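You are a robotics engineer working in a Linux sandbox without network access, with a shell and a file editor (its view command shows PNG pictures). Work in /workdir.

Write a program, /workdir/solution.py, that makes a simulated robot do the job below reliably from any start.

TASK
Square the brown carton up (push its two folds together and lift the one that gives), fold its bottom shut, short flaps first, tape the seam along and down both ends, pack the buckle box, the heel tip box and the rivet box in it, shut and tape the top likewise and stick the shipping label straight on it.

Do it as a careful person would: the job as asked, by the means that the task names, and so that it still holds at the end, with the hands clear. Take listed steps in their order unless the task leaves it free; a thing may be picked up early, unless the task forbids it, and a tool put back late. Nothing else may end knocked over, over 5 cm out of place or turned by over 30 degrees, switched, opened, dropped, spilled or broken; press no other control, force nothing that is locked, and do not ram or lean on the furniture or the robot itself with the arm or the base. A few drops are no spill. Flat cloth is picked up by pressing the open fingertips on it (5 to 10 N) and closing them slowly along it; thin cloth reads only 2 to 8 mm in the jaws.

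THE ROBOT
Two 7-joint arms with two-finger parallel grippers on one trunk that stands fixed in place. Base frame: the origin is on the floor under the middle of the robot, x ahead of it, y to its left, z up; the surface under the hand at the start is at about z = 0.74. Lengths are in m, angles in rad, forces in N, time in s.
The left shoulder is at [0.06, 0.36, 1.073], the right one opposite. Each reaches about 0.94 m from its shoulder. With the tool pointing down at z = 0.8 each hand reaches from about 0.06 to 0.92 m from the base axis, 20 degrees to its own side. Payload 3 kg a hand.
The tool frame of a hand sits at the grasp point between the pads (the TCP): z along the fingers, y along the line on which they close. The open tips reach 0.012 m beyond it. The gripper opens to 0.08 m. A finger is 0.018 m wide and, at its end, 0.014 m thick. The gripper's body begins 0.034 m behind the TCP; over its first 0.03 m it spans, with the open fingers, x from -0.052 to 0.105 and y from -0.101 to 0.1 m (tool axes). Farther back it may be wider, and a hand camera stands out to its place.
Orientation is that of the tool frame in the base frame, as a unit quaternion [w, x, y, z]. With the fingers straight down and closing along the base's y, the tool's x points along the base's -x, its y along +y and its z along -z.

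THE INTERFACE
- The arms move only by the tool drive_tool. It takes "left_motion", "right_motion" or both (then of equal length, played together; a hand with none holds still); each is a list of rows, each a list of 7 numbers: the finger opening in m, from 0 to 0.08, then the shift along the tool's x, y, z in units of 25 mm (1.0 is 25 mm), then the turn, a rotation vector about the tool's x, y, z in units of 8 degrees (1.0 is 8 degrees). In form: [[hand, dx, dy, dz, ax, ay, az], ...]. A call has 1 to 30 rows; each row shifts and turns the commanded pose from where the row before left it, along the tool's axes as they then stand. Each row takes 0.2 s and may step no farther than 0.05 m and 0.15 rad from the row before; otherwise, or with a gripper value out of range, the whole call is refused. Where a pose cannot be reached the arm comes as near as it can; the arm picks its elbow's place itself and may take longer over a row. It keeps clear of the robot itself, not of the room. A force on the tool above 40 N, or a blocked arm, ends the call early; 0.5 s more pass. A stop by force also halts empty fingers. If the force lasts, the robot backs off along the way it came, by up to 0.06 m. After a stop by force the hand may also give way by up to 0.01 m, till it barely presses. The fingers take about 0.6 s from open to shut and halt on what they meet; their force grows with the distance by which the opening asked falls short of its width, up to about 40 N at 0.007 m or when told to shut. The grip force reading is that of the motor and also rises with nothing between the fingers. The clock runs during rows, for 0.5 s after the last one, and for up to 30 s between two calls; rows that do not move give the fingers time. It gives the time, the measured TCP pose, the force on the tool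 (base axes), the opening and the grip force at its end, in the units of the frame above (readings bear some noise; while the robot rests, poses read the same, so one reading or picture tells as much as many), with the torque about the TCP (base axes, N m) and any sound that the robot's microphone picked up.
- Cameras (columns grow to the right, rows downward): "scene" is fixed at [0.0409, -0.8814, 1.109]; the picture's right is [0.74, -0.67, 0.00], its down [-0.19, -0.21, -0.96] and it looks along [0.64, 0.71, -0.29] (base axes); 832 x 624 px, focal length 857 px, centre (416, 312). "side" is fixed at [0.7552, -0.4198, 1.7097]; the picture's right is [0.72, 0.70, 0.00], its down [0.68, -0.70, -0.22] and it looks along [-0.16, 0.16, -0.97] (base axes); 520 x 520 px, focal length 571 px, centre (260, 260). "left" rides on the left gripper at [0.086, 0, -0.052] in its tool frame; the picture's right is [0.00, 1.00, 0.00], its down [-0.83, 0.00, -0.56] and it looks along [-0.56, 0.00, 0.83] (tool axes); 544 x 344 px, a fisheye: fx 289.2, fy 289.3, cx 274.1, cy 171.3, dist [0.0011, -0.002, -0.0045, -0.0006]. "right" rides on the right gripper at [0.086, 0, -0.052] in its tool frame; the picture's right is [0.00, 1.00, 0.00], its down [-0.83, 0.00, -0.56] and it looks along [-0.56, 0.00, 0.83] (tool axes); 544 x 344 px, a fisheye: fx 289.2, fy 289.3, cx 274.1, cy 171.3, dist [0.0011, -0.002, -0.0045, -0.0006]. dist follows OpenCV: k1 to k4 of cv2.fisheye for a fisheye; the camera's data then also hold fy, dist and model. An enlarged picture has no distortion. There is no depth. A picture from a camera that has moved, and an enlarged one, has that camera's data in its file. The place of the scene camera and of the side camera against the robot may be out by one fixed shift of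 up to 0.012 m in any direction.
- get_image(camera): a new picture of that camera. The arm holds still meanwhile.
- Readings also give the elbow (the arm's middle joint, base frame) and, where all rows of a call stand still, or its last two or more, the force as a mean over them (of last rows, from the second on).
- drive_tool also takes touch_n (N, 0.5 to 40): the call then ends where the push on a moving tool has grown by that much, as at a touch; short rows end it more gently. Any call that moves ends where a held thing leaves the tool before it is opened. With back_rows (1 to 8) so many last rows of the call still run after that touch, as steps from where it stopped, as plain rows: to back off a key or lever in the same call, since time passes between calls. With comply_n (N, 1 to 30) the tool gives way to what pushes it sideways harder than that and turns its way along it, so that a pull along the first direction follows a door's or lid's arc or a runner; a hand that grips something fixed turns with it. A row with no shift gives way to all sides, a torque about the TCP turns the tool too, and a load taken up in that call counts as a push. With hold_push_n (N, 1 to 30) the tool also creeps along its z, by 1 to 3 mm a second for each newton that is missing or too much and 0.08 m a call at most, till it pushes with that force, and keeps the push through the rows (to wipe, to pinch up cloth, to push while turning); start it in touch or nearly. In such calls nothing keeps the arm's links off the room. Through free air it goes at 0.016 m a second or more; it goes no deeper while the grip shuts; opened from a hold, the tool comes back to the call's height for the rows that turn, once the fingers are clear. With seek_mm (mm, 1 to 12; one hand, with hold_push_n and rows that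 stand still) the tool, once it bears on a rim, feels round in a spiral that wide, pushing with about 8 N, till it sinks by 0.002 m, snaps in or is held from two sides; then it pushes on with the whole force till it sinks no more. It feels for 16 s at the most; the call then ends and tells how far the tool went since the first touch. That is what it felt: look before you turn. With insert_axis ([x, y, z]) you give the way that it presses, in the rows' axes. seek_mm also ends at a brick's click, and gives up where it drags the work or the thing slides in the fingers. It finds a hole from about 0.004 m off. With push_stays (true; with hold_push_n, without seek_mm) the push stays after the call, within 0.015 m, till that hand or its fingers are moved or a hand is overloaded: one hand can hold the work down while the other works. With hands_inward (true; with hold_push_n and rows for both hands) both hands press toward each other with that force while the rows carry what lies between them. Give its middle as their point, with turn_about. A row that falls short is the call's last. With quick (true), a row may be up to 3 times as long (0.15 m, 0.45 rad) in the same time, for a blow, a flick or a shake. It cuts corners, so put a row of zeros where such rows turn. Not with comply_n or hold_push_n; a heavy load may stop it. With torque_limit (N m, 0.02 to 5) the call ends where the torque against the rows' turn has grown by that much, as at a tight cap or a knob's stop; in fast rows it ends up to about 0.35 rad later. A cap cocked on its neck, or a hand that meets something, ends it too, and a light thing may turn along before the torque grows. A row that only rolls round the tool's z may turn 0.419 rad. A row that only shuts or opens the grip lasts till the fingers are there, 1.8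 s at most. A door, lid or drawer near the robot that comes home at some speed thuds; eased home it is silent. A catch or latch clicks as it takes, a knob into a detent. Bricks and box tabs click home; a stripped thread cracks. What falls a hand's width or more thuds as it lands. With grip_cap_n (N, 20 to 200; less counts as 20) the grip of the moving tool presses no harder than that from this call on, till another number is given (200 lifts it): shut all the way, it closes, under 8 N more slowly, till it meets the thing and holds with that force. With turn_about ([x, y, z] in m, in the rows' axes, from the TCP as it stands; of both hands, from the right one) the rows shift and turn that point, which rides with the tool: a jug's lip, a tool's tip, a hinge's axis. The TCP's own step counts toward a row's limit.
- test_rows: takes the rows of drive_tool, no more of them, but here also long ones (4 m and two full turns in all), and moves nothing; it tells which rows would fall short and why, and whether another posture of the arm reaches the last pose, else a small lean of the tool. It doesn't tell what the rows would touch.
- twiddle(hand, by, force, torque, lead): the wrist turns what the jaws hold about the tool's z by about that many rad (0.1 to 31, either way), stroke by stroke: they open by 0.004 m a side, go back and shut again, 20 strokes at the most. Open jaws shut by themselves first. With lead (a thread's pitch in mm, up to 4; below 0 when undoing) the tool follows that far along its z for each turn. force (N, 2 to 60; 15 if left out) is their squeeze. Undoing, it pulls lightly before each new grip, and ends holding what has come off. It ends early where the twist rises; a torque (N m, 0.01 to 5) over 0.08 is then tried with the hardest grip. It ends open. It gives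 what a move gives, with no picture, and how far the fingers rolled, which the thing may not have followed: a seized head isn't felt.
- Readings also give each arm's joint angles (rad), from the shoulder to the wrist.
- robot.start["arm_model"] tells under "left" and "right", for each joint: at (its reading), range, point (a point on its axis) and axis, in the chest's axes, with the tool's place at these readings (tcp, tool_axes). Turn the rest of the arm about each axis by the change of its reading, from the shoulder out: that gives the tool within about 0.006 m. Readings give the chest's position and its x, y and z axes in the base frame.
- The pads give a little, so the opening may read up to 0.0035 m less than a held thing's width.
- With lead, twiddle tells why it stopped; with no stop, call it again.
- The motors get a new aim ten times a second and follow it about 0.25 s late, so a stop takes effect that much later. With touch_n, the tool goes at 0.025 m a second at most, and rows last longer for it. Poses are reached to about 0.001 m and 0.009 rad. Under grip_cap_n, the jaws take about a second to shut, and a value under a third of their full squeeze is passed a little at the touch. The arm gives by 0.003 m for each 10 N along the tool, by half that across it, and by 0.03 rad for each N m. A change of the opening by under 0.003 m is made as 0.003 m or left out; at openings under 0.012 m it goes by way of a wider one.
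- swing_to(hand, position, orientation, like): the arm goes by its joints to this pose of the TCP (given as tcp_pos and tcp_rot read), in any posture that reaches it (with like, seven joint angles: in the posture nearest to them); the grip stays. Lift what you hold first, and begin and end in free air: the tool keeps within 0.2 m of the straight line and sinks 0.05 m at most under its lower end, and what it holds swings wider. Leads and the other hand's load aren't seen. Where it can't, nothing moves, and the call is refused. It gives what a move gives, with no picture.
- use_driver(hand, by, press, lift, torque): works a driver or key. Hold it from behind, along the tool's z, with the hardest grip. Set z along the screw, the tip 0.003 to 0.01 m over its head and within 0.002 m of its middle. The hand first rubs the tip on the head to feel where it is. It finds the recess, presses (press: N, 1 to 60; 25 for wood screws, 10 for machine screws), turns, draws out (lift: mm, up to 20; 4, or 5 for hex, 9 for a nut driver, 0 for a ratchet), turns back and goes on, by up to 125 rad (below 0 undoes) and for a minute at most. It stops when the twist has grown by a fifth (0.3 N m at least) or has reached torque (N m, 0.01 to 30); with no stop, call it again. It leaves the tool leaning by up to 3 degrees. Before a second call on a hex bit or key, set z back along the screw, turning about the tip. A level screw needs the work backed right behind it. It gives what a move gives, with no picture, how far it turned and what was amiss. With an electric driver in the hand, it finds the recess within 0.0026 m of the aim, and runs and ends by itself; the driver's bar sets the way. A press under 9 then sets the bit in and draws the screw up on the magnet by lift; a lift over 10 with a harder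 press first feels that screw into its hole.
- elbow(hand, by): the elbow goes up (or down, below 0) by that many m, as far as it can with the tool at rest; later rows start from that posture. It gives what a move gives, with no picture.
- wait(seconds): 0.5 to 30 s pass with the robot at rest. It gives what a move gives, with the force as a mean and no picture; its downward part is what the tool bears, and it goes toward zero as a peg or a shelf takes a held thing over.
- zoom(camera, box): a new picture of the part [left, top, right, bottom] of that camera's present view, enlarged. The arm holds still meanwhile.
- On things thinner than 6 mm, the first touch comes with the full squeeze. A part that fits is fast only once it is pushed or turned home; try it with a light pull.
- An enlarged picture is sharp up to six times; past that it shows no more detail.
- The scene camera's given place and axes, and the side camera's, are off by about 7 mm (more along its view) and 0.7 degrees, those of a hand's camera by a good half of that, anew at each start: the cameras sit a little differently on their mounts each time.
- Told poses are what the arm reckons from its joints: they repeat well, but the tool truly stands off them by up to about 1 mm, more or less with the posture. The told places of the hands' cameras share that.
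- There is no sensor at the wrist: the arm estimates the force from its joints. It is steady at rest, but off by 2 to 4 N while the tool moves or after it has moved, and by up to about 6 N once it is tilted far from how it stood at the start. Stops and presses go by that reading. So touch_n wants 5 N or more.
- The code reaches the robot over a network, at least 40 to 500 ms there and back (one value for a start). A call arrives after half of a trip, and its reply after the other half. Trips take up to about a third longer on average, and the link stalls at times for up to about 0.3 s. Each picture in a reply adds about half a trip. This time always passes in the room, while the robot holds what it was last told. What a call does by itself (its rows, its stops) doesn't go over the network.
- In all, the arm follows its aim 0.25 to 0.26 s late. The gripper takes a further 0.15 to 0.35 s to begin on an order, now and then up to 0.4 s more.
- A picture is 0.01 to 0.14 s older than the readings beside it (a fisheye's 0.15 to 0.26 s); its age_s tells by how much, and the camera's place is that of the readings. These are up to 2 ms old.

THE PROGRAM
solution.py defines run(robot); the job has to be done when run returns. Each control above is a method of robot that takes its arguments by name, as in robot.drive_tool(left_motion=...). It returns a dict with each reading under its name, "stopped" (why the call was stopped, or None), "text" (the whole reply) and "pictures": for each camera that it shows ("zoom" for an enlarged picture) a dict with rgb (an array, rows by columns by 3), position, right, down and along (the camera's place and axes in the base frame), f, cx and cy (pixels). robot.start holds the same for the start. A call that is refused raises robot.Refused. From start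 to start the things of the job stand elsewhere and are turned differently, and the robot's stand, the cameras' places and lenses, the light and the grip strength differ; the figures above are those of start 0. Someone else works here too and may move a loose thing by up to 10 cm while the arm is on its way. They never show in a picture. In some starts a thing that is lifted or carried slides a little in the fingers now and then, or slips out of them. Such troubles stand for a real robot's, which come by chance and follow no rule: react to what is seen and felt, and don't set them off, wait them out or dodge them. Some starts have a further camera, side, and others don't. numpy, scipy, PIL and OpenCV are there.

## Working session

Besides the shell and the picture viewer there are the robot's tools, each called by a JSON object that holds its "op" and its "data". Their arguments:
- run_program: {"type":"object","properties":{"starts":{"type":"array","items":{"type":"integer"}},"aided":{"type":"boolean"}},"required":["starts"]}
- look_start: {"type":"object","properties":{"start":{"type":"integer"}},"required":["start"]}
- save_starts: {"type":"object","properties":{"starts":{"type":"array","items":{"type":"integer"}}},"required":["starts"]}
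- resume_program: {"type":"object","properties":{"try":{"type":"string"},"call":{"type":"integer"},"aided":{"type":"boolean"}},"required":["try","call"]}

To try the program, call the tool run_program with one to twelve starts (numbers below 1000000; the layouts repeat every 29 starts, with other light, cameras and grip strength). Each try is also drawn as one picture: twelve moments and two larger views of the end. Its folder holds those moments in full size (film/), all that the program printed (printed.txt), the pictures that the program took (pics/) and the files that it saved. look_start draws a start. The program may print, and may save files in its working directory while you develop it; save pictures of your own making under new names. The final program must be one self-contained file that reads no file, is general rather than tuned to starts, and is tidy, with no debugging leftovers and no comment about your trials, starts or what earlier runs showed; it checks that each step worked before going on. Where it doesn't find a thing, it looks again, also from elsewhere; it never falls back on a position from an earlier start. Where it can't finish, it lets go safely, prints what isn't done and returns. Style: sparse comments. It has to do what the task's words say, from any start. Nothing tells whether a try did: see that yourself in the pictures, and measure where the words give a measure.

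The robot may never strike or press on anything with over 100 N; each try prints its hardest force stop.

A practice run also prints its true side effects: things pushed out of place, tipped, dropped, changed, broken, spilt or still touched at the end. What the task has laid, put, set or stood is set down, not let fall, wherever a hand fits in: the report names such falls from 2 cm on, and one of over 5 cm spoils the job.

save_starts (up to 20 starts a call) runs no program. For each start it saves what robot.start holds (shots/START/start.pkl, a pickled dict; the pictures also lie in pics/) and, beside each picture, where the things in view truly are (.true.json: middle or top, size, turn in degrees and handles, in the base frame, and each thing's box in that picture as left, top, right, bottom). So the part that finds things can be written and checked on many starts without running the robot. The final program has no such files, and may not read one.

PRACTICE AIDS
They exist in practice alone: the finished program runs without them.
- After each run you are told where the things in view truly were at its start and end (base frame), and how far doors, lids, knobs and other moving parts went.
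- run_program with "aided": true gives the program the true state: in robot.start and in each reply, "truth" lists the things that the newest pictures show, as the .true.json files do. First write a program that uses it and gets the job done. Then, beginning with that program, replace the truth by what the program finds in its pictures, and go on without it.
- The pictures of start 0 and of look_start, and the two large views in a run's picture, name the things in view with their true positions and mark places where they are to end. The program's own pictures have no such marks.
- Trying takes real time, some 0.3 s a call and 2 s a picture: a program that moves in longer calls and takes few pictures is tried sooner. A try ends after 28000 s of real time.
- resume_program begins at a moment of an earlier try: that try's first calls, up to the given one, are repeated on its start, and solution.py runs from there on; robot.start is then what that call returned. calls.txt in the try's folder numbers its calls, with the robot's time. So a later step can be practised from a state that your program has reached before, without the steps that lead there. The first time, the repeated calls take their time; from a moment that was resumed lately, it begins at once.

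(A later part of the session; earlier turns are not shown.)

```bash
cd /workdir && cat src/b_sight.py src/c_things.py src/d_poses.py
```

```text
# ---------------------------------------------------------------- sight

FRAME = (800, 520)
CORNERS = np.array([[x, y, z] for x in (-1, 1) for y in (-1, 1) for z in (-1, 1)], float)
WIDE = (20, 12, 7, 4, 3)
Fit = namedtuple('Fit', 'values match')


def block(middle, half, axes=np.eye(3)):
    return middle + (CORNERS * half) @ np.transpose(axes)


def placed(solids, p, R):
    return [p + solid @ R.T for solid in solids]


def ramp(value, low, high):
    return np.clip((value - low) / (high - low), 0, 1)


def sample(image, uv):
    uv = (np.asarray(uv) - 0.5).astype(np.float32)
    rows = uv.reshape(-1, uv.shape[-2], 2)
    found = cv2.remap(image, rows, None, cv2.INTER_LINEAR, borderMode=cv2.BORDER_REPLICATE)
    return found.reshape(uv.shape[:-1] + image.shape[2:])


def finger_solids(width):
    solids = []
    for side in (-1, 1):
        pad = block(vec(0, side * (width / 2 + 0.007), 0), (0.01, 0.0085, 0.0125))
        crank = block(vec(0, side * (width / 2 + 0.014), -0.027), (0.011, 0.014, 0.012))
        solids.append(np.vstack([pad, crank]))
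    return solids


class Eye:
    """What is learnt about a hand camera: how it sits on its mount, and its colour cast."""

    def __init__(self):
        self.mount = np.zeros(6)
        self.cast = None


class View:
    """A hand camera's picture, freed of distortion, with colours taken relative to the table's."""

    def __init__(self, picture, eye, width, held=()):
        self.eye = eye
        self.slack = np.zeros(3)
        self.f = picture['f']
        self.middle = np.array(FRAME) / 2
        self.told = np.array(picture['position']), np.column_stack([picture[k] for k in ('right', 'down', 'along')])
        lens = np.array([[self.f, 0, picture['cx'] - 0.5], [0, picture['fy'], picture['cy'] - 0.5], [0, 0, 1]])
        plain = np.array([[self.f, 0, self.middle[0] - 0.5], [0, self.f, self.middle[1] - 0.5], [0, 0, 1]])
        maps = cv2.fisheye.initUndistortRectifyMap(lens, np.array(picture['dist'], float), np.eye(3), plain, FRAME,
                                                   cv2.CV_32FC1)
        rgb = np.asarray(picture['rgb'], np.float32)[..., :3]
        self.rgb = cv2.remap(cv2.GaussianBlur(rgb, (0, 0), 0.6), *maps, cv2.INTER_LINEAR)
        self.seen = cv2.remap(np.ones(rgb.shape[:2], np.float32), *maps, cv2.INTER_LINEAR) > 0.999
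        axes = self.told[1] @ np.column_stack([Y, -X * cos(LENS_TILT) - Z * sin(LENS_TILT),
                                               Z * cos(LENS_TILT) - X * sin(LENS_TILT)]).T
        fingers = placed([*finger_solids(width), *held], self.told[0] - axes @ LENS, axes)
        self.seen &= cv2.dilate(self.cover(fingers), np.ones((13, 13))) == 0
        tone = np.log(cv2.GaussianBlur(self.rgb, (0, 0), 0.7) + 6)
        if eye.cast is None:
            eye.cast = self.table_tone(tone)
        tone -= eye.cast
        self.light = tone.mean(2)
        self.warm = tone[..., 0] - tone[..., 1]
        self.sunny = tone[..., 1] - tone[..., 2]

    def table_tone(self, tone):
        """The commonest colour among the bright pixels."""
        tone = tone[self.seen]
        tone = tone[tone.mean(1) > np.percentile(tone.mean(1), 50)][::7]
        mode = np.median(tone, axis=0)
        for _ in range(5):
            off = tone - mode
            apart = np.abs(np.diff(off)).sum(1) + 0.3 * np.abs(off.mean(1))
            mode = np.median(tone[apart < np.percentile(apart, 40)], axis=0)
        return mode

    def place(self):
        p, R = self.told
        return p + R @ self.eye.mount[:3] + self.slack, R @ turned(self.eye.mount[3:])

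    def pixels(self, points):
        p, R = self.place()
        d = (points - p) @ R
        return self.middle + self.f * d[..., :2] / np.maximum(d[..., 2:], 0.01)

    def rays(self, uv):
        d = np.concatenate([(uv - self.middle) / self.f, np.ones_like(uv[..., :1])], -1)
        return d / np.linalg.norm(d, axis=-1, keepdims=True)

    def on_plane(self, uv, z):
        p, R = self.place()
        d = self.rays(uv) @ R.T
        return p + d * (z - p[2]) / np.minimum(d[..., 2:], -1e-3)

    def shows(self, uv):
        within = np.all((uv > 1) & (uv < np.array(FRAME) - 1), axis=-1)
        return within & (sample(self.seen.astype(np.float32), uv) > 0.99)

    def mean(self, image, points):
        """The mean of an image over the visible points; nan if too few of them show."""
        uv = self.pixels(np.reshape(points, (-1, 3)))
        shown = self.shows(uv)
        return sample(image, uv)[shown].mean() if shown.mean() > 0.3 else np.nan

    def cover(self, solids):
        mask = np.zeros(FRAME[::-1], np.uint8)
        for solid in solids:
            hull = cv2.convexHull(np.round((self.pixels(solid) - 0.5) * 8).astype(np.int32))
            cv2.fillConvexPoly(mask, hull, 1, shift=3)
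        return mask

    def outline(self, solids, gap=6):
        """Points along the silhouette: the corners that each lies between, its pixel and the outward normal."""
        ends, spots, normals, first = [], [], [], 0
        for solid in solids:
            uv = self.pixels(solid)
            hull = cv2.convexHull(uv.astype(np.float32), returnPoints=False)[:, 0]
            for i, j in zip(hull, np.roll(hull, -1)):
                d = uv[j] - uv[i]
                count = min(int(np.linalg.norm(d) / gap + 0.5), 150)
                if count:
                    ends.append(np.tile([first + i, first + j], (count, 1)))
                    spots.append(uv[i] + np.outer((np.arange(count) + 0.5) / count, d))
                    normals.append(np.tile(unit([d[1], -d[0]]), (count, 1)))
            first += len(solid)
        ends, spots, normals = map(np.vstack, (ends, spots, normals))
        mask = self.cover(solids).astype(np.float32)
        free = (sample(mask, spots + 2 * normals) < 0.3) & (sample(mask, spots + 5 * normals) < 0.3)
        return ends[free], spots[free], normals[free]

    def edges(self, solids, colour, reach):
        """Seeks the coloured thing's edge across its silhouette. Gives corners, rays and the count of places tried."""
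        ends, spots, normals = self.outline(solids)
        shown = self.shows(spots - 3 * normals) & self.shows(spots + 3 * normals) if len(spots) else []
        if not np.any(shown):
            return np.zeros((0, 2), int), np.zeros((0, 3)), 0
        ends, spots, normals = ends[shown], spots[shown], normals[shown]
        offsets = np.arange(-reach - 3, reach + 3.1, 0.5)
        across = spots[:, None] + normals[:, None] * offsets[:, None]
        rgb, tint = sample(self.rgb, across), sample(colour(self), across)
        step = np.linalg.norm(rgb[:, 8:-4] - rgb[:, 4:-8], axis=2)
        gate = ramp(tint[:, :-12] - tint[:, 12:], 0.2, 0.6) * (self.shows(across[:, :-12]) & self.shows(across[:, 12:]))
        best = np.argmax(step * gate * (1 - 0.3 * np.abs(offsets[6:-6]) / reach), axis=1)
        rows = np.arange(len(best))
        near = np.clip(best[:, None] + np.arange(-3, 4), 0, step.shape[1] - 1)
        weight = np.maximum(step[rows[:, None], near] - 0.6 * step[rows, best][:, None], 1e-6)
        found = (weight * offsets[6:-6][near]).sum(1) / weight.sum(1)
        good = gate[rows, best] > 0.2
        return ends[good], self.rays(spots + normals * found[:, None])[good], len(spots)

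    def misses(self, solids, ends, rays):
        """By how many pixels the rays pass the edges that they belong to."""
        p, R = self.place()
        corners = np.vstack(solids) - p
        normal = np.cross(corners[ends[:, 0]], corners[ends[:, 1]])
        return self.f * np.sum(normal * (rays @ R.T), axis=1) / np.linalg.norm(normal, axis=1)


def search(views, shape, colour, guess, reach, yaws, grid=0.01):
    """Best place and yaw for a shape near a guess: its colour just within the silhouette, and not beyond."""
    line = np.arange(-reach, reach + 1e-9, grid)
    shifts = np.array([[x, y, 0] for x in line for y in line])
    tints = [np.pad(np.where(v.seen, cv2.blur(colour(v), (3, 3)), 0.4)[1:-1, 1:-1], 1, constant_values=0.4) for v in views]
    best = (-np.inf, None)
    for yaw in yaws:
        solids = shape(vec(*guess[:2], yaw, *guess[3:]))
        corners = np.vstack(solids)
        score = np.zeros(len(shifts))
        for view, tint in zip(views, tints):
            ends, spots, normals = view.outline(solids, 10)
            if not len(spots):
                continue
            p, R = view.place()
            depth = np.linalg.norm(corners[ends].mean(1) - p, axis=1, keepdims=True)
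            margin = normals * 0.7 * grid * view.f / depth
            for sign in (-1, 1):
                points = p + view.rays(spots + sign * margin) @ R.T * depth
                score -= sign * sample(tint.astype(np.float32), view.pixels(points + shifts[:, None])).mean(1)
        k = np.argmax(score - 0.3 * np.linalg.norm(shifts, axis=1))
        if score[k] > best[0]:
            best = score[k], vec(*(guess[:2] + shifts[k, :2]), yaw, *guess[3:])
    return best[1]


def fit(views, shape, colour, guess, spread, reaches=(12, 7, 4, 3)):
    """Fits a shape's values to the edges in the views. The match is the share of its silhouette that is borne out."""
    guess, spread = np.array(guess, float), np.array(spread, float)
    state = np.zeros(len(guess))

    def misses(state):
        solids = shape(guess + state * spread)
        return np.concatenate([view.misses(solids, ends, rays) for view, (ends, rays, _) in zip(views, found)])

    def costs(state):
        off = misses(state) * 4 / reach
        return np.concatenate([np.sign(off) * np.sqrt(np.log1p(off ** 2)), state])

    for reach in reaches:
        solids = shape(guess + state * spread)
        found = [view.edges(solids, colour, reach) for view in views]
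        state = least_squares(costs, state, max_nfev=12).x
    match = np.sum(np.abs(misses(state)) < 2) / max(sum(tried for _, _, tried in found), 20)
    return Fit(guess + state * spread, match)


def locate(views, shape, colour, guess, reach, yaws, grid=0.01):
    return fit(views, shape, colour, search(views, shape, colour, guess, reach, yaws, grid), (0.05, 0.05, 20))


def calibrate(views, shape, colour, guess):
    """Finds the cameras' mounts from several views of one thing, allowing each view the arm's own small error."""
    eyes = list({id(view.eye): view.eye for view in views}.values())

    def seen_so(values):
        mounts, slacks = np.split(values[3:], [6 * len(eyes)])
        for eye, mount in zip(eyes, mounts.reshape(-1, 6)):
            eye.mount = mount
        for view, slack in zip(views, slacks.reshape(-1, 3)):
            view.slack = slack
        return shape(values[:3])

    spread = [0.05, 0.05, 10] + ([0.003] * 3 + [0.005] * 3) * len(eyes) + [0.0005] * 3 * len(views)
    found = fit(views, seen_so, colour, np.concatenate([guess, np.zeros(len(spread) - 3)]), spread, WIDE)
    return Fit(found.values[:3], found.match)


# ---------------------------------------------------------------- the things

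BOARD, INSET = 0.0035, 0.0025
LONG, SHORT, FLAP = 0.105, 0.075, 0.0765
HINGE = {'long': 0.048, 'short': 0.044}
FLAT = np.array([LONG + SHORT, HINGE['long'] + FLAP])
ON_FLAPS, ON_BOTTOM, ON_END = TABLE + 0.1243, TABLE + 0.0503, TABLE + LONG + BOARD
BOXES = {'buckle box': (0.1, 0.052, 0.036), 'heel tip box': (0.11, 0.048, 0.038), 'rivet box': (0.07, 0.045, 0.032)}
TRAY = (0.24, 0.15, 0.008)
LABEL, LABEL_LEVEL = (0.09, 0.06, 0.0004), TABLE + 0.075
FEEDER = (0.118, 0.12, 0.075)
GUN_LEVEL = TABLE + 0.029
HANDLE, HANDLE_HALF = vec(-0.0908, -0.0176, 0), (0.0627, 0.0105, 0.015)
HUB, ROLLER, GRIP = vec(0.033, 0.009, 0.024), vec(0.1405, -0.0505, 0), vec(-0.047, -0.0176, 0)
ROLLER_RADIUS, ROLLER_PUSH, TAB = 0.012, 5.2, 0.05


def brown(v):
    return np.minimum(ramp(v.warm, 0.04, 0.17), ramp(v.sunny, 0.06, 0.22))


def tan(v):
    return brown(v) * ramp(v.light, -0.75, -0.55)


def red(v):
    return ramp(v.warm, 0.3, 0.55) * ramp(v.sunny, 0.4, 0.25)


def slate(v):
    return ramp(v.light, -0.45, -0.7) * ramp(np.abs(v.warm) + np.abs(v.sunny), 0.45, 0.3) * ramp(v.warm, 0.16, 0.1)


def paper(v):
    return ramp(v.light, -0.7, -0.35)


def bare(v):
    return 1 - brown(v)


def paint(name, v):
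    if name == 'buckle box':
        return ramp(v.sunny, -0.08, -0.25) * ramp(v.warm, 0.0, -0.1)
    if name == 'heel tip box':
        return ramp(v.warm, -0.1, -0.3) * ramp(v.sunny, 0.0, 0.12)
    return ramp(v.sunny - v.warm, 0.15, 0.4) * ramp(v.warm, -0.02, 0.06)


def tray_colour(v):
    dark_brown = np.minimum(ramp(v.warm, 0.05, 0.17), ramp(v.light, -0.42, -0.6))
    return np.max([dark_brown] + [0.7 * paint(name, v) for name in BOXES], axis=0)


def box_colour(name, glare):
    return lambda v: np.maximum(paint(name, v), glare * ramp(v.light, 0.05, 0.2))


def carton(opening=90.0, lower=(0, 0, 0, 0), upper=(0, 0, 0, 0)):
    """Walls and flaps about the carton's middle, with its long side along x and its flaps' angles in turn."""
    side = SHORT * heading(opening)
    corners = [-LONG * X - side, LONG * X - side, LONG * X + side, -LONG * X + side]
    solids = []
    for k, kind in enumerate(('long', 'short') * 2):
        a, b = corners[k], corners[(k + 1) % 4]
        along, half = unit(b - a), np.linalg.norm(b - a) / 2
        out = np.cross(along, Z)
        middle = (a + b + out * BOARD) / 2
        solids.append(block(middle, (half, BOARD / 2, HINGE[kind]), np.column_stack([along, out, Z])))
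        for up, angle in ((-Z, lower[k]), (Z, upper[k])):
            flap = up * cos(angle) - out * sin(angle)
            solids.append(block(middle + up * HINGE[kind] + flap * FLAP / 2, (half - INSET, FLAP / 2, BOARD / 2),
                                np.column_stack([along, flap, np.cross(along, flap)])))
    return solids


def tube(values):
    """The carton lying on a long wall: x, y and yaw of its middle, and how far it is opened."""
    x, y, yaw, opening = values
    return placed(carton(opening), vec(x, y, TABLE + BOARD + SHORT * sin(opening)), rot(Z, yaw) @ rot(X, 90))


def flat(values):
    return tube([*values, 2.0])


def standing(level, lower=0):
    """The carton with its middle at a level: x, y, yaw, shear, and the angles of its upper flaps."""
    def shape(values):
        return placed(carton(values[3], [lower] * 4, values[4:]), at(values, level), rot(Z, values[2]))
    return shape


def on_end(values):
    """The carton with its bottom shut, standing on a short wall: x, y and the direction that its bottom faces."""
    return placed(carton(upper=[90] * 4), at(values, ON_END), rot(Z, values[2]) @ rot(Y, 90))


def slab(size, base):
    def shape(values):
        return [block(vec(*values[:2], base + size[2] / 2), np.array(size) / 2, rot(Z, values[2]))]
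    return shape


def gun(values):
    """The tape gun's red handle and hub as it lies on the table."""
    hub = np.array([HUB + 0.0365 * heading(a) for a in range(0, 360, 20)])
    return placed([block(HANDLE, HANDLE_HALF), hub], vec(*values[:2], GUN_LEVEL), rot(Z, values[2]))


def rim(place, half, offset=(0, 0)):
    """Points round a rectangle on the table."""
    line = np.linspace(-1, 1, 15)
    square = [(a, b) for a in line for b in (-1, 1)] + [(b, a) for a in line for b in (-1, 1)]
    return place[:2] + (np.array(square) * half[:2] + offset) @ rot(Z, place[2])[:2, :2].T


def gun_rim(place):
    return np.vstack([rim(place, (0.05, 0.05), HUB[:2]), rim(place, HANDLE_HALF, HANDLE[:2]),
                      rim(place, (0.03, 0.015), (0.123, -0.045))])


def room(points, place, half):
    """The least distance of points from a rectangle; below zero if some lie in it."""
    out = np.abs((points - place[:2]) @ rot(Z, place[2])[:2, :2]) - half
    return np.where(out.min(1) > 0, np.linalg.norm(out, axis=1), out.max(1)).min()


# ---------------------------------------------------------------- hand poses at the carton

class Carton:
    """Where the standing carton is: its middle, the directions along and across it, and its flaps' angles."""

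    def __init__(self, values, level):
        self.middle = at(values, level)
        self.yaw = values[2]
        self.along, self.across = heading(self.yaw), heading(self.yaw + 90)
        self.long_flaps, self.short_flaps = values[4::2], values[5::2]

    def point(self, along=0.0, across=0.0, up=0.0):
        return self.middle + self.along * along + self.across * across + Z * up

    def hinge(self, kind, out):
        return self.middle + out * ((SHORT if kind == 'long' else LONG) + BOARD / 2) + Z * HINGE[kind]


def edge_on(point, out, lean, w, camera=1, step=0.048):
    """Both fingertips' edges at a point of a face that looks outward; the camera outward, or inward."""
    R = tool(-Z * cos(lean) - out * sin(lean), out * camera)
    return Pose(point - R @ vec(-0.009 * camera, 0, TIP), R, w, step)


def flap_axes(out, angle):
    return Z * cos(angle) - out * sin(angle), out * cos(angle) + Z * sin(angle)


def on_short_flap(box, out, angle, gap=0.0):
    """Shut fingers bearing on the outer face of a short flap that is folded in by an angle."""
    flap, face = flap_axes(out, angle)
    lean = np.interp(angle, [100, 150], [45, 30])
    fingers = -Z * cos(lean) - out * sin(lean)
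    R = tool(fingers, box.across)
    side = R[:, 1] * np.sign(R[:, 1] @ out)
    bulge = max(-(fingers * TIP + side * 0.014) @ face, -(fingers * TIP - side * 0.014) @ face,
                -(side * 0.026 - fingers * 0.022) @ face)
    radius = np.interp(angle, [60, 100], [0.055, 0.04])
    return Pose(box.hinge('short', out) + flap * radius + face * (0.002 + bulge + gap) + box.across * 0.025, R, 0.0)


def on_long_flap(box, out, angle, gap=0.0):
    flap, face = flap_axes(out, angle)
    pose = edge_on(box.hinge('long', out) + flap * 0.062 + face * (0.002 + gap), out, 45, 0.04)
    return pose._replace(p=pose.p + face * 0.018 * max(0, -pose.R[:, 0] @ face))


def on_both_long_flaps(box, angle, press=0.0):
    """A fingertip on each long flap, near the robot's end of the seam."""
    opening = np.clip(2 * (SHORT + BOARD / 2 - 0.06 * sin(angle)), 0, 0.08)
    return Pose(box.point(-0.06, 0, HINGE['long'] + 0.06 * cos(angle) + 0.002 + TIP - press), tool(-Z, -box.along), opening)


def carried(hold, point, to, turn, step=0.03):
    """The pose that takes a point held from a pose to another place, turned."""
    return Pose(to + turn @ (hold.p - point), turn @ hold.R, None, step, hold.R.T @ (point - hold.p))


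def on_long_wall(box, hand, point, roll, gap, step=0.048):
    """A level hand with both fingertips on a long wall, across from a point within the carton."""
    out = box.across * SIDE[hand]
    return Pose(point + out * (SHORT + BOARD + TIP + gap), rot(box.across, roll) @ tool(-out, Z), 0.04, step)


def gun_grip(place):
    return Pose(at(place, GUN_LEVEL) + rot(Z, place[2]) @ GRIP, rot(Z, place[2]) @ DOWN, 0.06)


def roller_on(box, point, tilt, normal=Z, force=0.0, step=0.005):
    """The gun with its handle tilted up from the seam and its roller pushed on a point, allowing for its give."""
    nose = box.along * cos(tilt) - Z * sin(tilt)
    axes = np.column_stack([nose, np.cross(nose, box.across), -box.across])
    arm = axes @ (ROLLER - GRIP)
    give = 0.00185 * normal - 0.0015 * unit(arm) * (unit(arm) @ normal)
    return Pose(point + normal * ROLLER_RADIUS - give * force - arm, axes @ DOWN, None, step, DOWN @ (ROLLER - GRIP))


def label_grip(tip, ahead, pitch, w=None, step=0.048):
    R = tool(ahead * cos(pitch) - Z * sin(pitch), np.cross(Z, ahead))
    return Pose(tip - R[:, 2] * TIP, R, w, step)
```

```bash
cd /workdir && cat src/e_job.py src/f_square.py
```

```text
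# ---------------------------------------------------------------- the job

class Job:
    def __init__(self, robot):
        self.robot = robot
        self.arms = Arms(robot)
        self.eyes = {hand: Eye() for hand in SIDE}
        self.level, self.lower, self.flaps = ON_FLAPS, 0, (0, 0)
        self.has_gun = False
        self.lifted_from = {}

    # ---- looking

    def view(self, hand, held=()):
        picture = self.robot.get_image(camera=hand)['pictures'][hand]
        return View(picture, self.eyes[hand], self.arms.width(hand), held)

    def look(self, **poses):
        self.arms.move(**{hand: [pose._replace(w=0.08), Pose()] for hand, pose in poses.items()})
        return [self.view(hand) for hand in poses]

    def look_from_sides(self, target, azimuth=70, distance=0.35, pitch=50, hands=SIDE):
        self.rise(max(0.96, target[2] + 0.16), *hands)
        return self.look(**{h: kept_aside(h, view_of(h, target, distance, -SIDE[h] * azimuth, pitch), target[1])
                            for h in hands})

    def rise(self, height, *hands):
        low = [h for h in hands or SIDE if self.arms.aim[h].p[2] < height - 0.01]
        if low:
            self.arms.move(**{h: Pose(at(self.arms.aim[h].p, height)) for h in low})

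    def parked(self, hand, aside=0.33):
        return Pose(vec(0.47, max(self.place[1], -0.25) + aside * SIDE[hand], 1.08), rot(Z, -45 * SIDE[hand]) @ DOWN)

    def survey(self):
        """Finds the table's edge and the things on it."""
        places = {'left': 0.1, 'right': -0.42}
        views = self.look(**{h: view_pose(vec(0.38, y, 1.2), 0, 70) for h, y in places.items()})
        self.edge = self.table_edge(views)
        for ahead, aside in ((0.07, 0), (0.11, 0.08), (0.03, -0.08)):
            views += self.look(**{h: view_pose(vec(self.edge + ahead, y + aside, 1.2), 0, 58) for h, y in places.items()})
            middle = vec(self.edge + 0.2, -0.25, 0)
            guess = search(views, flat, tan, middle, 0.24, range(-180, 0, 10), 0.02)
            lying = calibrate(views, flat, brown, guess)
            tray = locate(views[::2], slab(TRAY, TABLE), tray_colour, middle + 0.35 * Y, 0.24, range(0, 180, 10))
            feeder = locate(views[::2], slab(FEEDER, TABLE), slate, tray.values + 0.17 * X, 0.22, range(-45, 45, 10))
            tape_gun = locate(views[1::2], gun, red, middle - 0.35 * Y, 0.24, range(-180, 180, 10))
            if min(lying.match, tray.match, feeder.match, tape_gun.match) > 0.35:
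                break
        else:
            raise Trouble('not all things of the job were found')
        self.place, self.tray, self.feeder, self.gun = lying.values, tray.values, feeder.values, tape_gun.values
        self.fixtures = np.vstack([rim(self.tray, np.array(TRAY) / 2), rim(self.feeder, (0.075, 0.06), (-0.015, 0))])

    @staticmethod
    def table_edge(views):
        xs = np.arange(0.2, 0.6, 0.002)
        found = []
        for view in views:
            for y in view.place()[0][1] + np.arange(-0.2, 0.2, 0.01):
                uv = view.pixels(np.column_stack([xs, xs * 0 + y, xs * 0 + TABLE]))
                lit = (sample(view.light, uv) > -0.45) & view.shows(uv)
                lit = np.convolve(lit, np.ones(5), 'same') > 4.5
                if lit.any():
                    found.append(xs[np.argmax(lit) - 2])
        return np.median(found)

    def spot(self, deep, wide, overhang=0.0):
        """The place best reached by both arms that has this much free room to the front and to the sides."""
        place = vec(max(0.525, self.edge + deep - overhang), -0.17, 0)
        while room(self.fixtures, place, (deep, wide)) < 0:
            place[1] -= 0.005
        return place

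    def taping_spot(self):
        """Far enough from the right shoulder for the gun to go down the near end, yet clear of what stands behind."""
        tightest = SHOULDER['right'] + vec(0.236, 0.207, 0)
        place = self.spot(0.2, 0.095, 0.085)
        while span(place, tightest) < 0.274:
            place += X * 0.002 if place[0] < self.edge + 0.25 else -Y * 0.002
        while room(self.fixtures, place, (0.2, 0.095)) < 0:
            place[1] -= 0.005
        return place

    # ---- taking and leaving things

    def find(self, name, hand, near, shape, colour, yaws):
        """Seeks a loose thing with one hand's camera, from several sides if need be."""
        self.rise(0.98, hand)
        for azimuth, distance, reach in ((0, 0.33, 0.16), (-40, 0.38, 0.22), (40, 0.38, 0.22), (0, 0.48, 0.36)):
            azimuth += bearing(at(near, 0) - SHOULDER[hand]) / 2
            views = self.look(**{hand: view_of(hand, at(near, TABLE + 0.03), distance, azimuth, 62)})
            found = locate(views, shape, colour, near, reach, yaws)
            if found.match > 0.55:
                return found.values
        raise Trouble(f'the {name} was not found')

    def pick(self, name, hand, near, shape, colour, yaws, grip_of, force, width):
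        """Looks at a thing from just above till it is seen to lie there, then grips it and lifts it a little."""
        arms = self.arms
        place = self.find(name, hand, near, shape, colour, yaws)
        for _ in range(6):
            grip = grip_of(place)
            found = fit(self.look(**{hand: grip._replace(p=grip.p + Z * 0.13)}), shape, colour, place, (0.02, 0.02, 10), WIDE)
            if found.match < 0.55:
                place = self.find(name, hand, place, shape, colour, yaws)
                continue
            place, grip = found.values, grip_of(found.values)
            arms.one(hand, grip._replace(p=grip.p + Z * 0.03))
            if not arms.one(hand, grip._replace(step=0.005), touch_n=9) and abs(arms.pinch(hand, force) - width) < 0.005:
                self.lifted_from.setdefault(name, place)
                with suppress(Slipped):
                    arms.one(hand, Pose(grip.p + Z * 0.03, step=0.008))
                    return place
            arms.one(hand, Pose(w=0.08))
            self.rise(0.9, hand)
        raise Trouble(f'the {name} could not be gripped')

    def take_gun(self):
        self.gun = self.pick('tape gun', 'right', self.gun, gun, red, range(-180, 180, 10), gun_grip, 200, 0.022)
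        self.has_gun = True

    def put_gun(self, place, height):
        arms = self.arms
        grip = gun_grip(place)._replace(w=None)
        arms.one('right', grip._replace(p=grip.p + Z * height, step=0.03), Pose(grip.p + Z * 0.02, step=0.025))
        arms.one('right', grip._replace(step=0.004), touch_n=12)
        arms.one('right', Pose(w=0.06))
        self.gun, self.has_gun = place, False
        self.rise(0.98, 'right')


    def return_gun(self):
        """Sees to it that the gun lies where it was first taken from."""
        home = self.lifted_from.get('tape gun')
        for _ in range(0 if home is None else 4):
            self.gun = self.find('tape gun', 'right', self.gun, gun, red, range(-180, 180, 10))
            if span(self.gun, home) < 0.025 and abs(wrap(self.gun[2] - home[2])) < 15:
                return
            self.attempt(self.take_gun)
            self.let_go()
        if home is not None:
            raise Trouble('the tape gun is not back in its place')

    def attempt(self, step, *arguments):
        """Runs a step whose outcome is looked at next; if it goes wrong, the hands let go first."""
        try:
            step(*arguments)
        except Trouble as trouble:
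            print('Trying again:', trouble)
            self.let_go()

    def let_go(self):
        """Sets down whatever is held, opens the fingers and lifts the hands clear."""
        arms = self.arms
        if self.has_gun and arms.width('right') < 0.01:
            self.gun, self.has_gun = at(arms.aim['right'].p, self.gun[2]), False
        free = ['left'] if self.has_gun else SIDE
        arms.move(**{hand: Pose(w=min(arms.width(hand) + 0.02, 0.08)) for hand in free})
        self.rise(1.05, *free)
        if self.has_gun:
            arms.move(left=self.parked('left'), right=arms.shifted('right', Z * 0.1, step=0.015))
            self.put_gun(self.lifted_from['tape gun'], 0.2)
    # ---- squaring up

    def find_tube(self, expected):
        """Finds the carton while it lies, flat or opened, with its yaw such that it opens by its right fold."""
        for azimuth, distance in ((55, 0.4), (25, 0.45), (85, 0.42)):
            views = self.look_from_sides(at(self.place, TABLE + 0.03), azimuth, distance, 55)
            fits = []
            for opening in sorted((2, 30, 60, 90), key=lambda angle: abs(angle - expected)):
                guess = search(views, tube, brown, vec(*self.place, opening), 0.14,
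                               self.place[2] + np.arange(-40, 41, 10), 0.02)
                fits.append(fit(views, tube, brown, guess, (0.05, 0.05, 20, 1 if opening == 2 else 20), WIDE))
                if fits[-1].match > 0.8:
                    break
            best = max(fits, key=lambda f: f.match)
            if best.match > 0.5:
                self.place = best.values[:3].copy()
                if best.values[3] < 12:
                    self.place[2] = max(self.place[2] + vec(0, 180), key=lambda yaw: self.slits(views, yaw))
                self.place[2] = wrap(self.place[2] + 90) - 90
                return best.values[3]
        raise Trouble('the carton was not found')

    def slits(self, views, yaw):
        """How dark it is where the slits between the flat's upper flaps would be at a yaw."""
        across = np.concatenate([np.linspace(0.06, 0.11, 8), -np.linspace(0.06, 0.11, 8)])
        grid = np.array([[[u, v, 0] for u in np.linspace(-0.04, -0.02, 21)] for v in across])
        points = at(self.place, TABLE + 0.0125) + grid @ rot(Z, yaw).T
        lights = [sample(view.light, view.pixels(points)) for view in views]
        return sum(np.median(np.median(light, axis=1) - light.min(1)) for light in lights)

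    def drag_flat(self, goal):
        """Presses the right fingertips on the flat's middle and slides it to a place, clear of the other things."""
        start = self.place
        goal = vec(*goal[:2], start[2] + np.clip(goal[2] - start[2], -100, 100))
        things = np.vstack([self.fixtures, gun_rim(self.gun)])
        nudges = sorted((vec(x, y, 0) for x in np.arange(-0.04, 0.041, 0.005) for y in np.arange(-0.04, 0.041, 0.005)),
                        key=np.linalg.norm)
        height = TABLE + 0.008 + TIP
        first = rot(Z, (start[2] - goal[2]) / 2) @ DOWN
        way = []
        for f in np.linspace(0, 1, 13)[1:]:
            place = start + (goal - start) * vec(min(1, 2 * f), min(1, 2 * f), f)
            place += max(nudges, key=lambda nudge: min(room(things, place + nudge, FLAT), 0.011))
            way.append(Pose(at(place, height), rot(Z, place[2] - start[2]) @ first, step=0.012))
        self.arms.move(left=self.parked('left'), right=Pose(at(start, 0.95), first, 0.08))
        self.arms.one('right', Pose(at(start, height + 0.02)), Pose(at(start, height), step=0.006))
        self.arms.one('right', *way, Pose(way[-1].p + Z * 0.02, step=0.01))
        self.place = goal

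    def lay_flat_ready(self):
        """Brings the flat to where both folds can be reached, moving the gun aside if it is in the way."""
        goal = self.spot(FLAT[1] + 0.012, FLAT[0] + 0.047, 0.02) - 90 * Z
        aside = self.gun.copy()
        while room(gun_rim(aside), goal, FLAT + (0.09, -0.01)) < 0:
            aside[1] -= 0.01
        if span(aside, self.gun) > 0:
            self.take_gun()
            self.put_gun(aside - Y * 0.01, 0.03)
            self.find_tube(0)
        for _ in range(6):
            if span(self.place, goal) < 0.012 and abs(self.place[2] - goal[2]) < 4:
                return
            self.drag_flat(goal)
            self.find_tube(0)
        raise Trouble('the flat carton would not slide into place')

    def calibrate_eyes(self):
        for _ in range(3):
            target = at(self.place, TABLE)
            views = [view for azimuth in (25, 115, 70) for view in self.look_from_sides(target, azimuth, 0.36, 56)]
            found = calibrate(views, flat, brown, self.place)
            if found.match > 0.8:
                self.place = found.values
                return
            self.find_tube(0)
        raise Trouble('the views of the carton do not agree')

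    def open_tube(self, start):
        """Pushes the two folds together and lifts the right one; the base slides away from the things on the left."""
        arms, right = self.arms, heading(self.place[2])
        left_fold = at(self.place, TABLE) - right * (LONG + SHORT * cos(start))

        def folds(angle, push, lift=0.0, step=0.005):
            base = left_fold + right * 1.6 * SHORT * (cos(start) - cos(angle))
            lean = np.clip(angle - 45, 5, 33)
            upper = base + right * 2 * (LONG + SHORT * cos(angle)) + Z * (BOARD + 2 * SHORT * sin(angle) + lift)
            return {'left': edge_on(base + right * push + Z * (0.0014 + 0.018 * sin(lean)), -right, lean, 0.04, 1, step),
                    'right': edge_on(upper - right * push, right, 15, 0.04, -1, step)}

        apart = folds(start, -0.008, 0 if start < 12 else -0.002)
        arms.both(lambda h: [apart[h]._replace(p=apart[h].p + Z * up, step=step)
                             for up, step in ((0.2, 0.048), (0.02, 0.048), (0, 0.006), (0, 0.006))])
        sag = {hand: arms.lag(hand)[2] * Z for hand in SIDE}

        def follow(pairs):
            arms.both(lambda h: [pair[h]._replace(p=pair[h].p + sag[h]) for pair in pairs])

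        if start < 12:
            follow([folds(start, push, lift, 0.002) for push, lift in ((-0.004, 0), (0.007, 0.001), (0.012, 0.004), (0.013, 0.01))]
                   + [folds(12, 0.01), folds(20, 0.007)])
            if (arms.force('right') - arms.force('left')) @ right / 2 < 5:
                raise Trouble('the folds were missed')
        else:
            follow([folds(start, 0.003, -0.002, 0.003)])
        follow([folds(angle, np.interp(angle, (30, 60), (0.005, 0.003)), np.interp(angle, (65, 80), (0, -0.005)))
                for angle in steps(max(start, 20), max(start, 79) + 1, 10)])
        arms.bear(16, right=-Z)
        self.place[:2] = (left_fold + right * (1.6 * SHORT * (cos(start) - cos(80)) + LONG + 0.002))[:2]
        self.overfold()

    def overfold(self):
        """Leans the opened carton well past square, so that it springs back to square."""
        arms, right = self.arms, heading(self.place[2])
        base = at(self.place, TABLE + BOARD) + right * LONG

        def at_fold(angle, press):
            return edge_on(base + (2 * SHORT - press) * (right * cos(angle) + Z * sin(angle)), right, 15, 0.04, -1, 0.008)

        press = (at_fold(80, 0).p - arms.aim['right'].p)[2]
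        arms.move(left=[arms.shifted('left', Z * 0.01 - right * 0.012, step=0.005), arms.shifted('left', Z * 0.2 - right * 0.1)],
                  right=[at_fold(84, press), at_fold(90, press)])
        arms.one('right', *(at_fold(a, np.interp(a, (100, 130), (press, 0.001))) for a in steps(90, 133, 7)))
        arms.wait(8)
        arms.one('right', *(at_fold(a, -0.004) for a in (120, 105, 90, 75)))
        arms.one('right', arms.shifted('right', Z * 0.05 + right * 0.03))

    def square_up(self):
        opening = self.find_tube(0)
        calibrated = False
        for _ in range(5):
            if opening > 80:
                return
            if opening < 12:
                self.lay_flat_ready()
                if not calibrated:
                    self.calibrate_eyes()
                    calibrated = True
            self.attempt(self.open_tube, 2 if opening < 12 else opening)
            opening = self.find_tube(90)
        raise Trouble('the carton would not open')

    # ---- turning the carton

    def push_tube(self, by):
        arms, right = self.arms, heading(self.place[2])
        wall = at(self.place, TABLE + 0.13) + right * (LONG + BOARD)
        arms.move(left=self.parked('left'), right=edge_on(wall + right * 0.025 + Z * 0.1, right, 10, 0.06))
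        arms.one('right', edge_on(wall + right * 0.025, right, 10, 0.06), edge_on(wall - right * by, right, 10, 0.06, step=0.012))
        arms.one('right', arms.shifted('right', right * 0.02))
        self.place[:2] -= right[:2] * by

    def upend(self, hold, middle, turns, goal):
        """Pinches a flap of the lying carton with the left hand, lifts it, turns it and stands it at a goal."""
        arms, back = self.arms, hold.R[:, 2] * -0.04
        arms.move(left=Pose(hold.p + back + Y * 0.15 + Z * 0.13, tool(-back, Z), 0.04), right=self.parked('right', 0.4))
        arms.one('left', hold._replace(p=hold.p + back + Z * 0.09), Pose(hold.p + back), hold._replace(step=0.012))
        if arms.pinch('left', 30) < 0.001:
            raise Trouble('the flap was missed')
        high = max(goal[2] + 0.09, 0.93)
        arms.one('left', carried(hold, middle, at(middle, high), np.eye(3), 0.015),
                 *(carried(hold, middle, at(goal, high), turn) for turn in turns),
                 carried(hold, middle, goal + Z * 0.012, turns[-1], 0.02))
        self.place = vec(*goal[:2], 90)
        arms.one('left', carried(hold, middle, goal - Z * 0.002, turns[-1], 0.004), touch_n=8)
        arms.one('left', Pose(w=0.03))

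    def lift_tube(self):
        """Lifts the opened carton by the upper flap of its bottom and stands it on the other end."""
        goal = at(self.spot(0.09, 0.125), ON_FLAPS)
        opening = self.find_tube(90)
        if self.place[1] < goal[1] - 0.05:
            self.push_tube(goal[1] - 0.02 - self.place[1])
            opening = self.find_tube(90)
        right, ahead = heading(self.place[2]), heading(self.place[2] + 90)
        middle = at(self.place, TABLE + BOARD + SHORT * sin(opening))
        hold = Pose(middle - ahead * 0.1 + right * SHORT * cos(opening) + Z * (SHORT * sin(opening) + BOARD / 2),
                    tool(ahead, right), 0.04)
        upright = tool(-Z, Y) @ hold.R.T
        self.upend(hold, middle, [rot(Z, -90) @ upright, upright], goal)

    def stand_up(self):
        for _ in range(4):
            lying = self.place
            self.attempt(self.lift_tube)
            if self.posture(lying=(tube, [*lying, 90]), upright=(standing(ON_FLAPS), [*self.place, 90, 0, 0, 0, 0])) == 'upright':
                return
            self.square_up()
        raise Trouble('the carton could not be stood up')

    def posture(self, **postures):
        """Tells which of several postures, each a shape and its likely values, the carton has come to rest in."""
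        for azimuth, distance in ((70, 0.4), (35, 0.44), (100, 0.42)):
            views = self.look_from_sides(at(self.place, TABLE + 0.12), azimuth, distance)
            fits = {}
            for name, (shape, guess) in postures.items():
                guess = search(views, shape, brown, vec(*guess), 0.16, guess[2] + np.arange(-50, 51, 10), 0.02)
                fits[name] = fit(views, shape, brown, guess, (0.05, 0.05, 20, 8, 8, 8, 8, 8)[:len(guess)], WIDE)
            name = max(fits, key=lambda name: fits[name].match)
            if fits[name].match > 0.6:
                self.place = fits[name].values[:3]
                return name
        raise Trouble('the carton lies in a way that it cannot be taken from')

    def tip_onto_end(self, box):
        """Clamps the carton between both hands and stands it on its far short wall, its open top to the robot."""
        arms = self.arms
        start = box.point(-0.065, 0, 0.02)
        goal = at(self.spot(0.13, 0.1, 0.04), ON_END + 0.065) + box.along * 0.02

        def follow(*clamps):
            arms.both(lambda hand: [on_long_wall(box, hand, *clamp) for clamp in clamps])

        follow((start + Z * 0.14, -45, 0.06), (start + Z * 0.05, -45, 0.025), (start, -45, 0.025), (start, -45, -0.002, 0.005))
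        arms.bear(9, **{hand: -box.across * side for hand, side in SIDE.items()})
        gap = (arms.aim['left'].p - arms.aim['right'].p) @ box.across / 2 - (SHORT + BOARD + TIP)
        rolling = [(at(start + (goal - start) * f, 0.96 + 0.02 * f), 90 * f - 45, gap, 0.01) for f in np.linspace(0, 1, 5)]
        follow((start + Z * 0.02, -45, gap, 0.006), *rolling, (goal + Z * 0.012, 45, gap, 0.015), (goal, 45, gap, 0.004),
               (goal, 45, 0.025, 0.006), (goal + Z * 0.1, 45, 0.06), *((goal + Z * 0.12, roll, 0.06) for roll in steps(45, -45, 25)))
        self.place = vec(*(goal - box.along * 0.02)[:2], box.yaw)

    def stand_upright(self):
        middle, ahead = at(self.place, ON_END), heading(self.place[2])
        hold = Pose(middle - ahead * 0.096 + Z * (LONG + BOARD / 2), tool(ahead, np.cross(Z, ahead)), 0.04)
        self.upend(hold, middle, [DOWN @ hold.R.T], at(self.spot(0.13, 0.195, 0.04), ON_BOTTOM))

    def turn_over(self):
        posture = 'bottom_up'
        for _ in range(8):
            if posture == 'bottom_up':
                self.attempt(self.tip_onto_end, self.find_carton())
            else:
                self.attempt(self.stand_upright)
            x, y = self.place[:2]
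            posture = self.posture(bottom_up=(standing(ON_FLAPS), [x, y, 0, 90, 90, 90, 90, 90]), on_end=(on_end, [x, y, 0]),
                                   upright=(standing(ON_BOTTOM, 90), [x, y, 90, 90, 0, 0, 0, 0]))
            if posture == 'upright':
                self.level, self.lower, self.flaps = ON_BOTTOM, 90, (0, 0)
                return
        raise Trouble('the carton could not be turned over')
```

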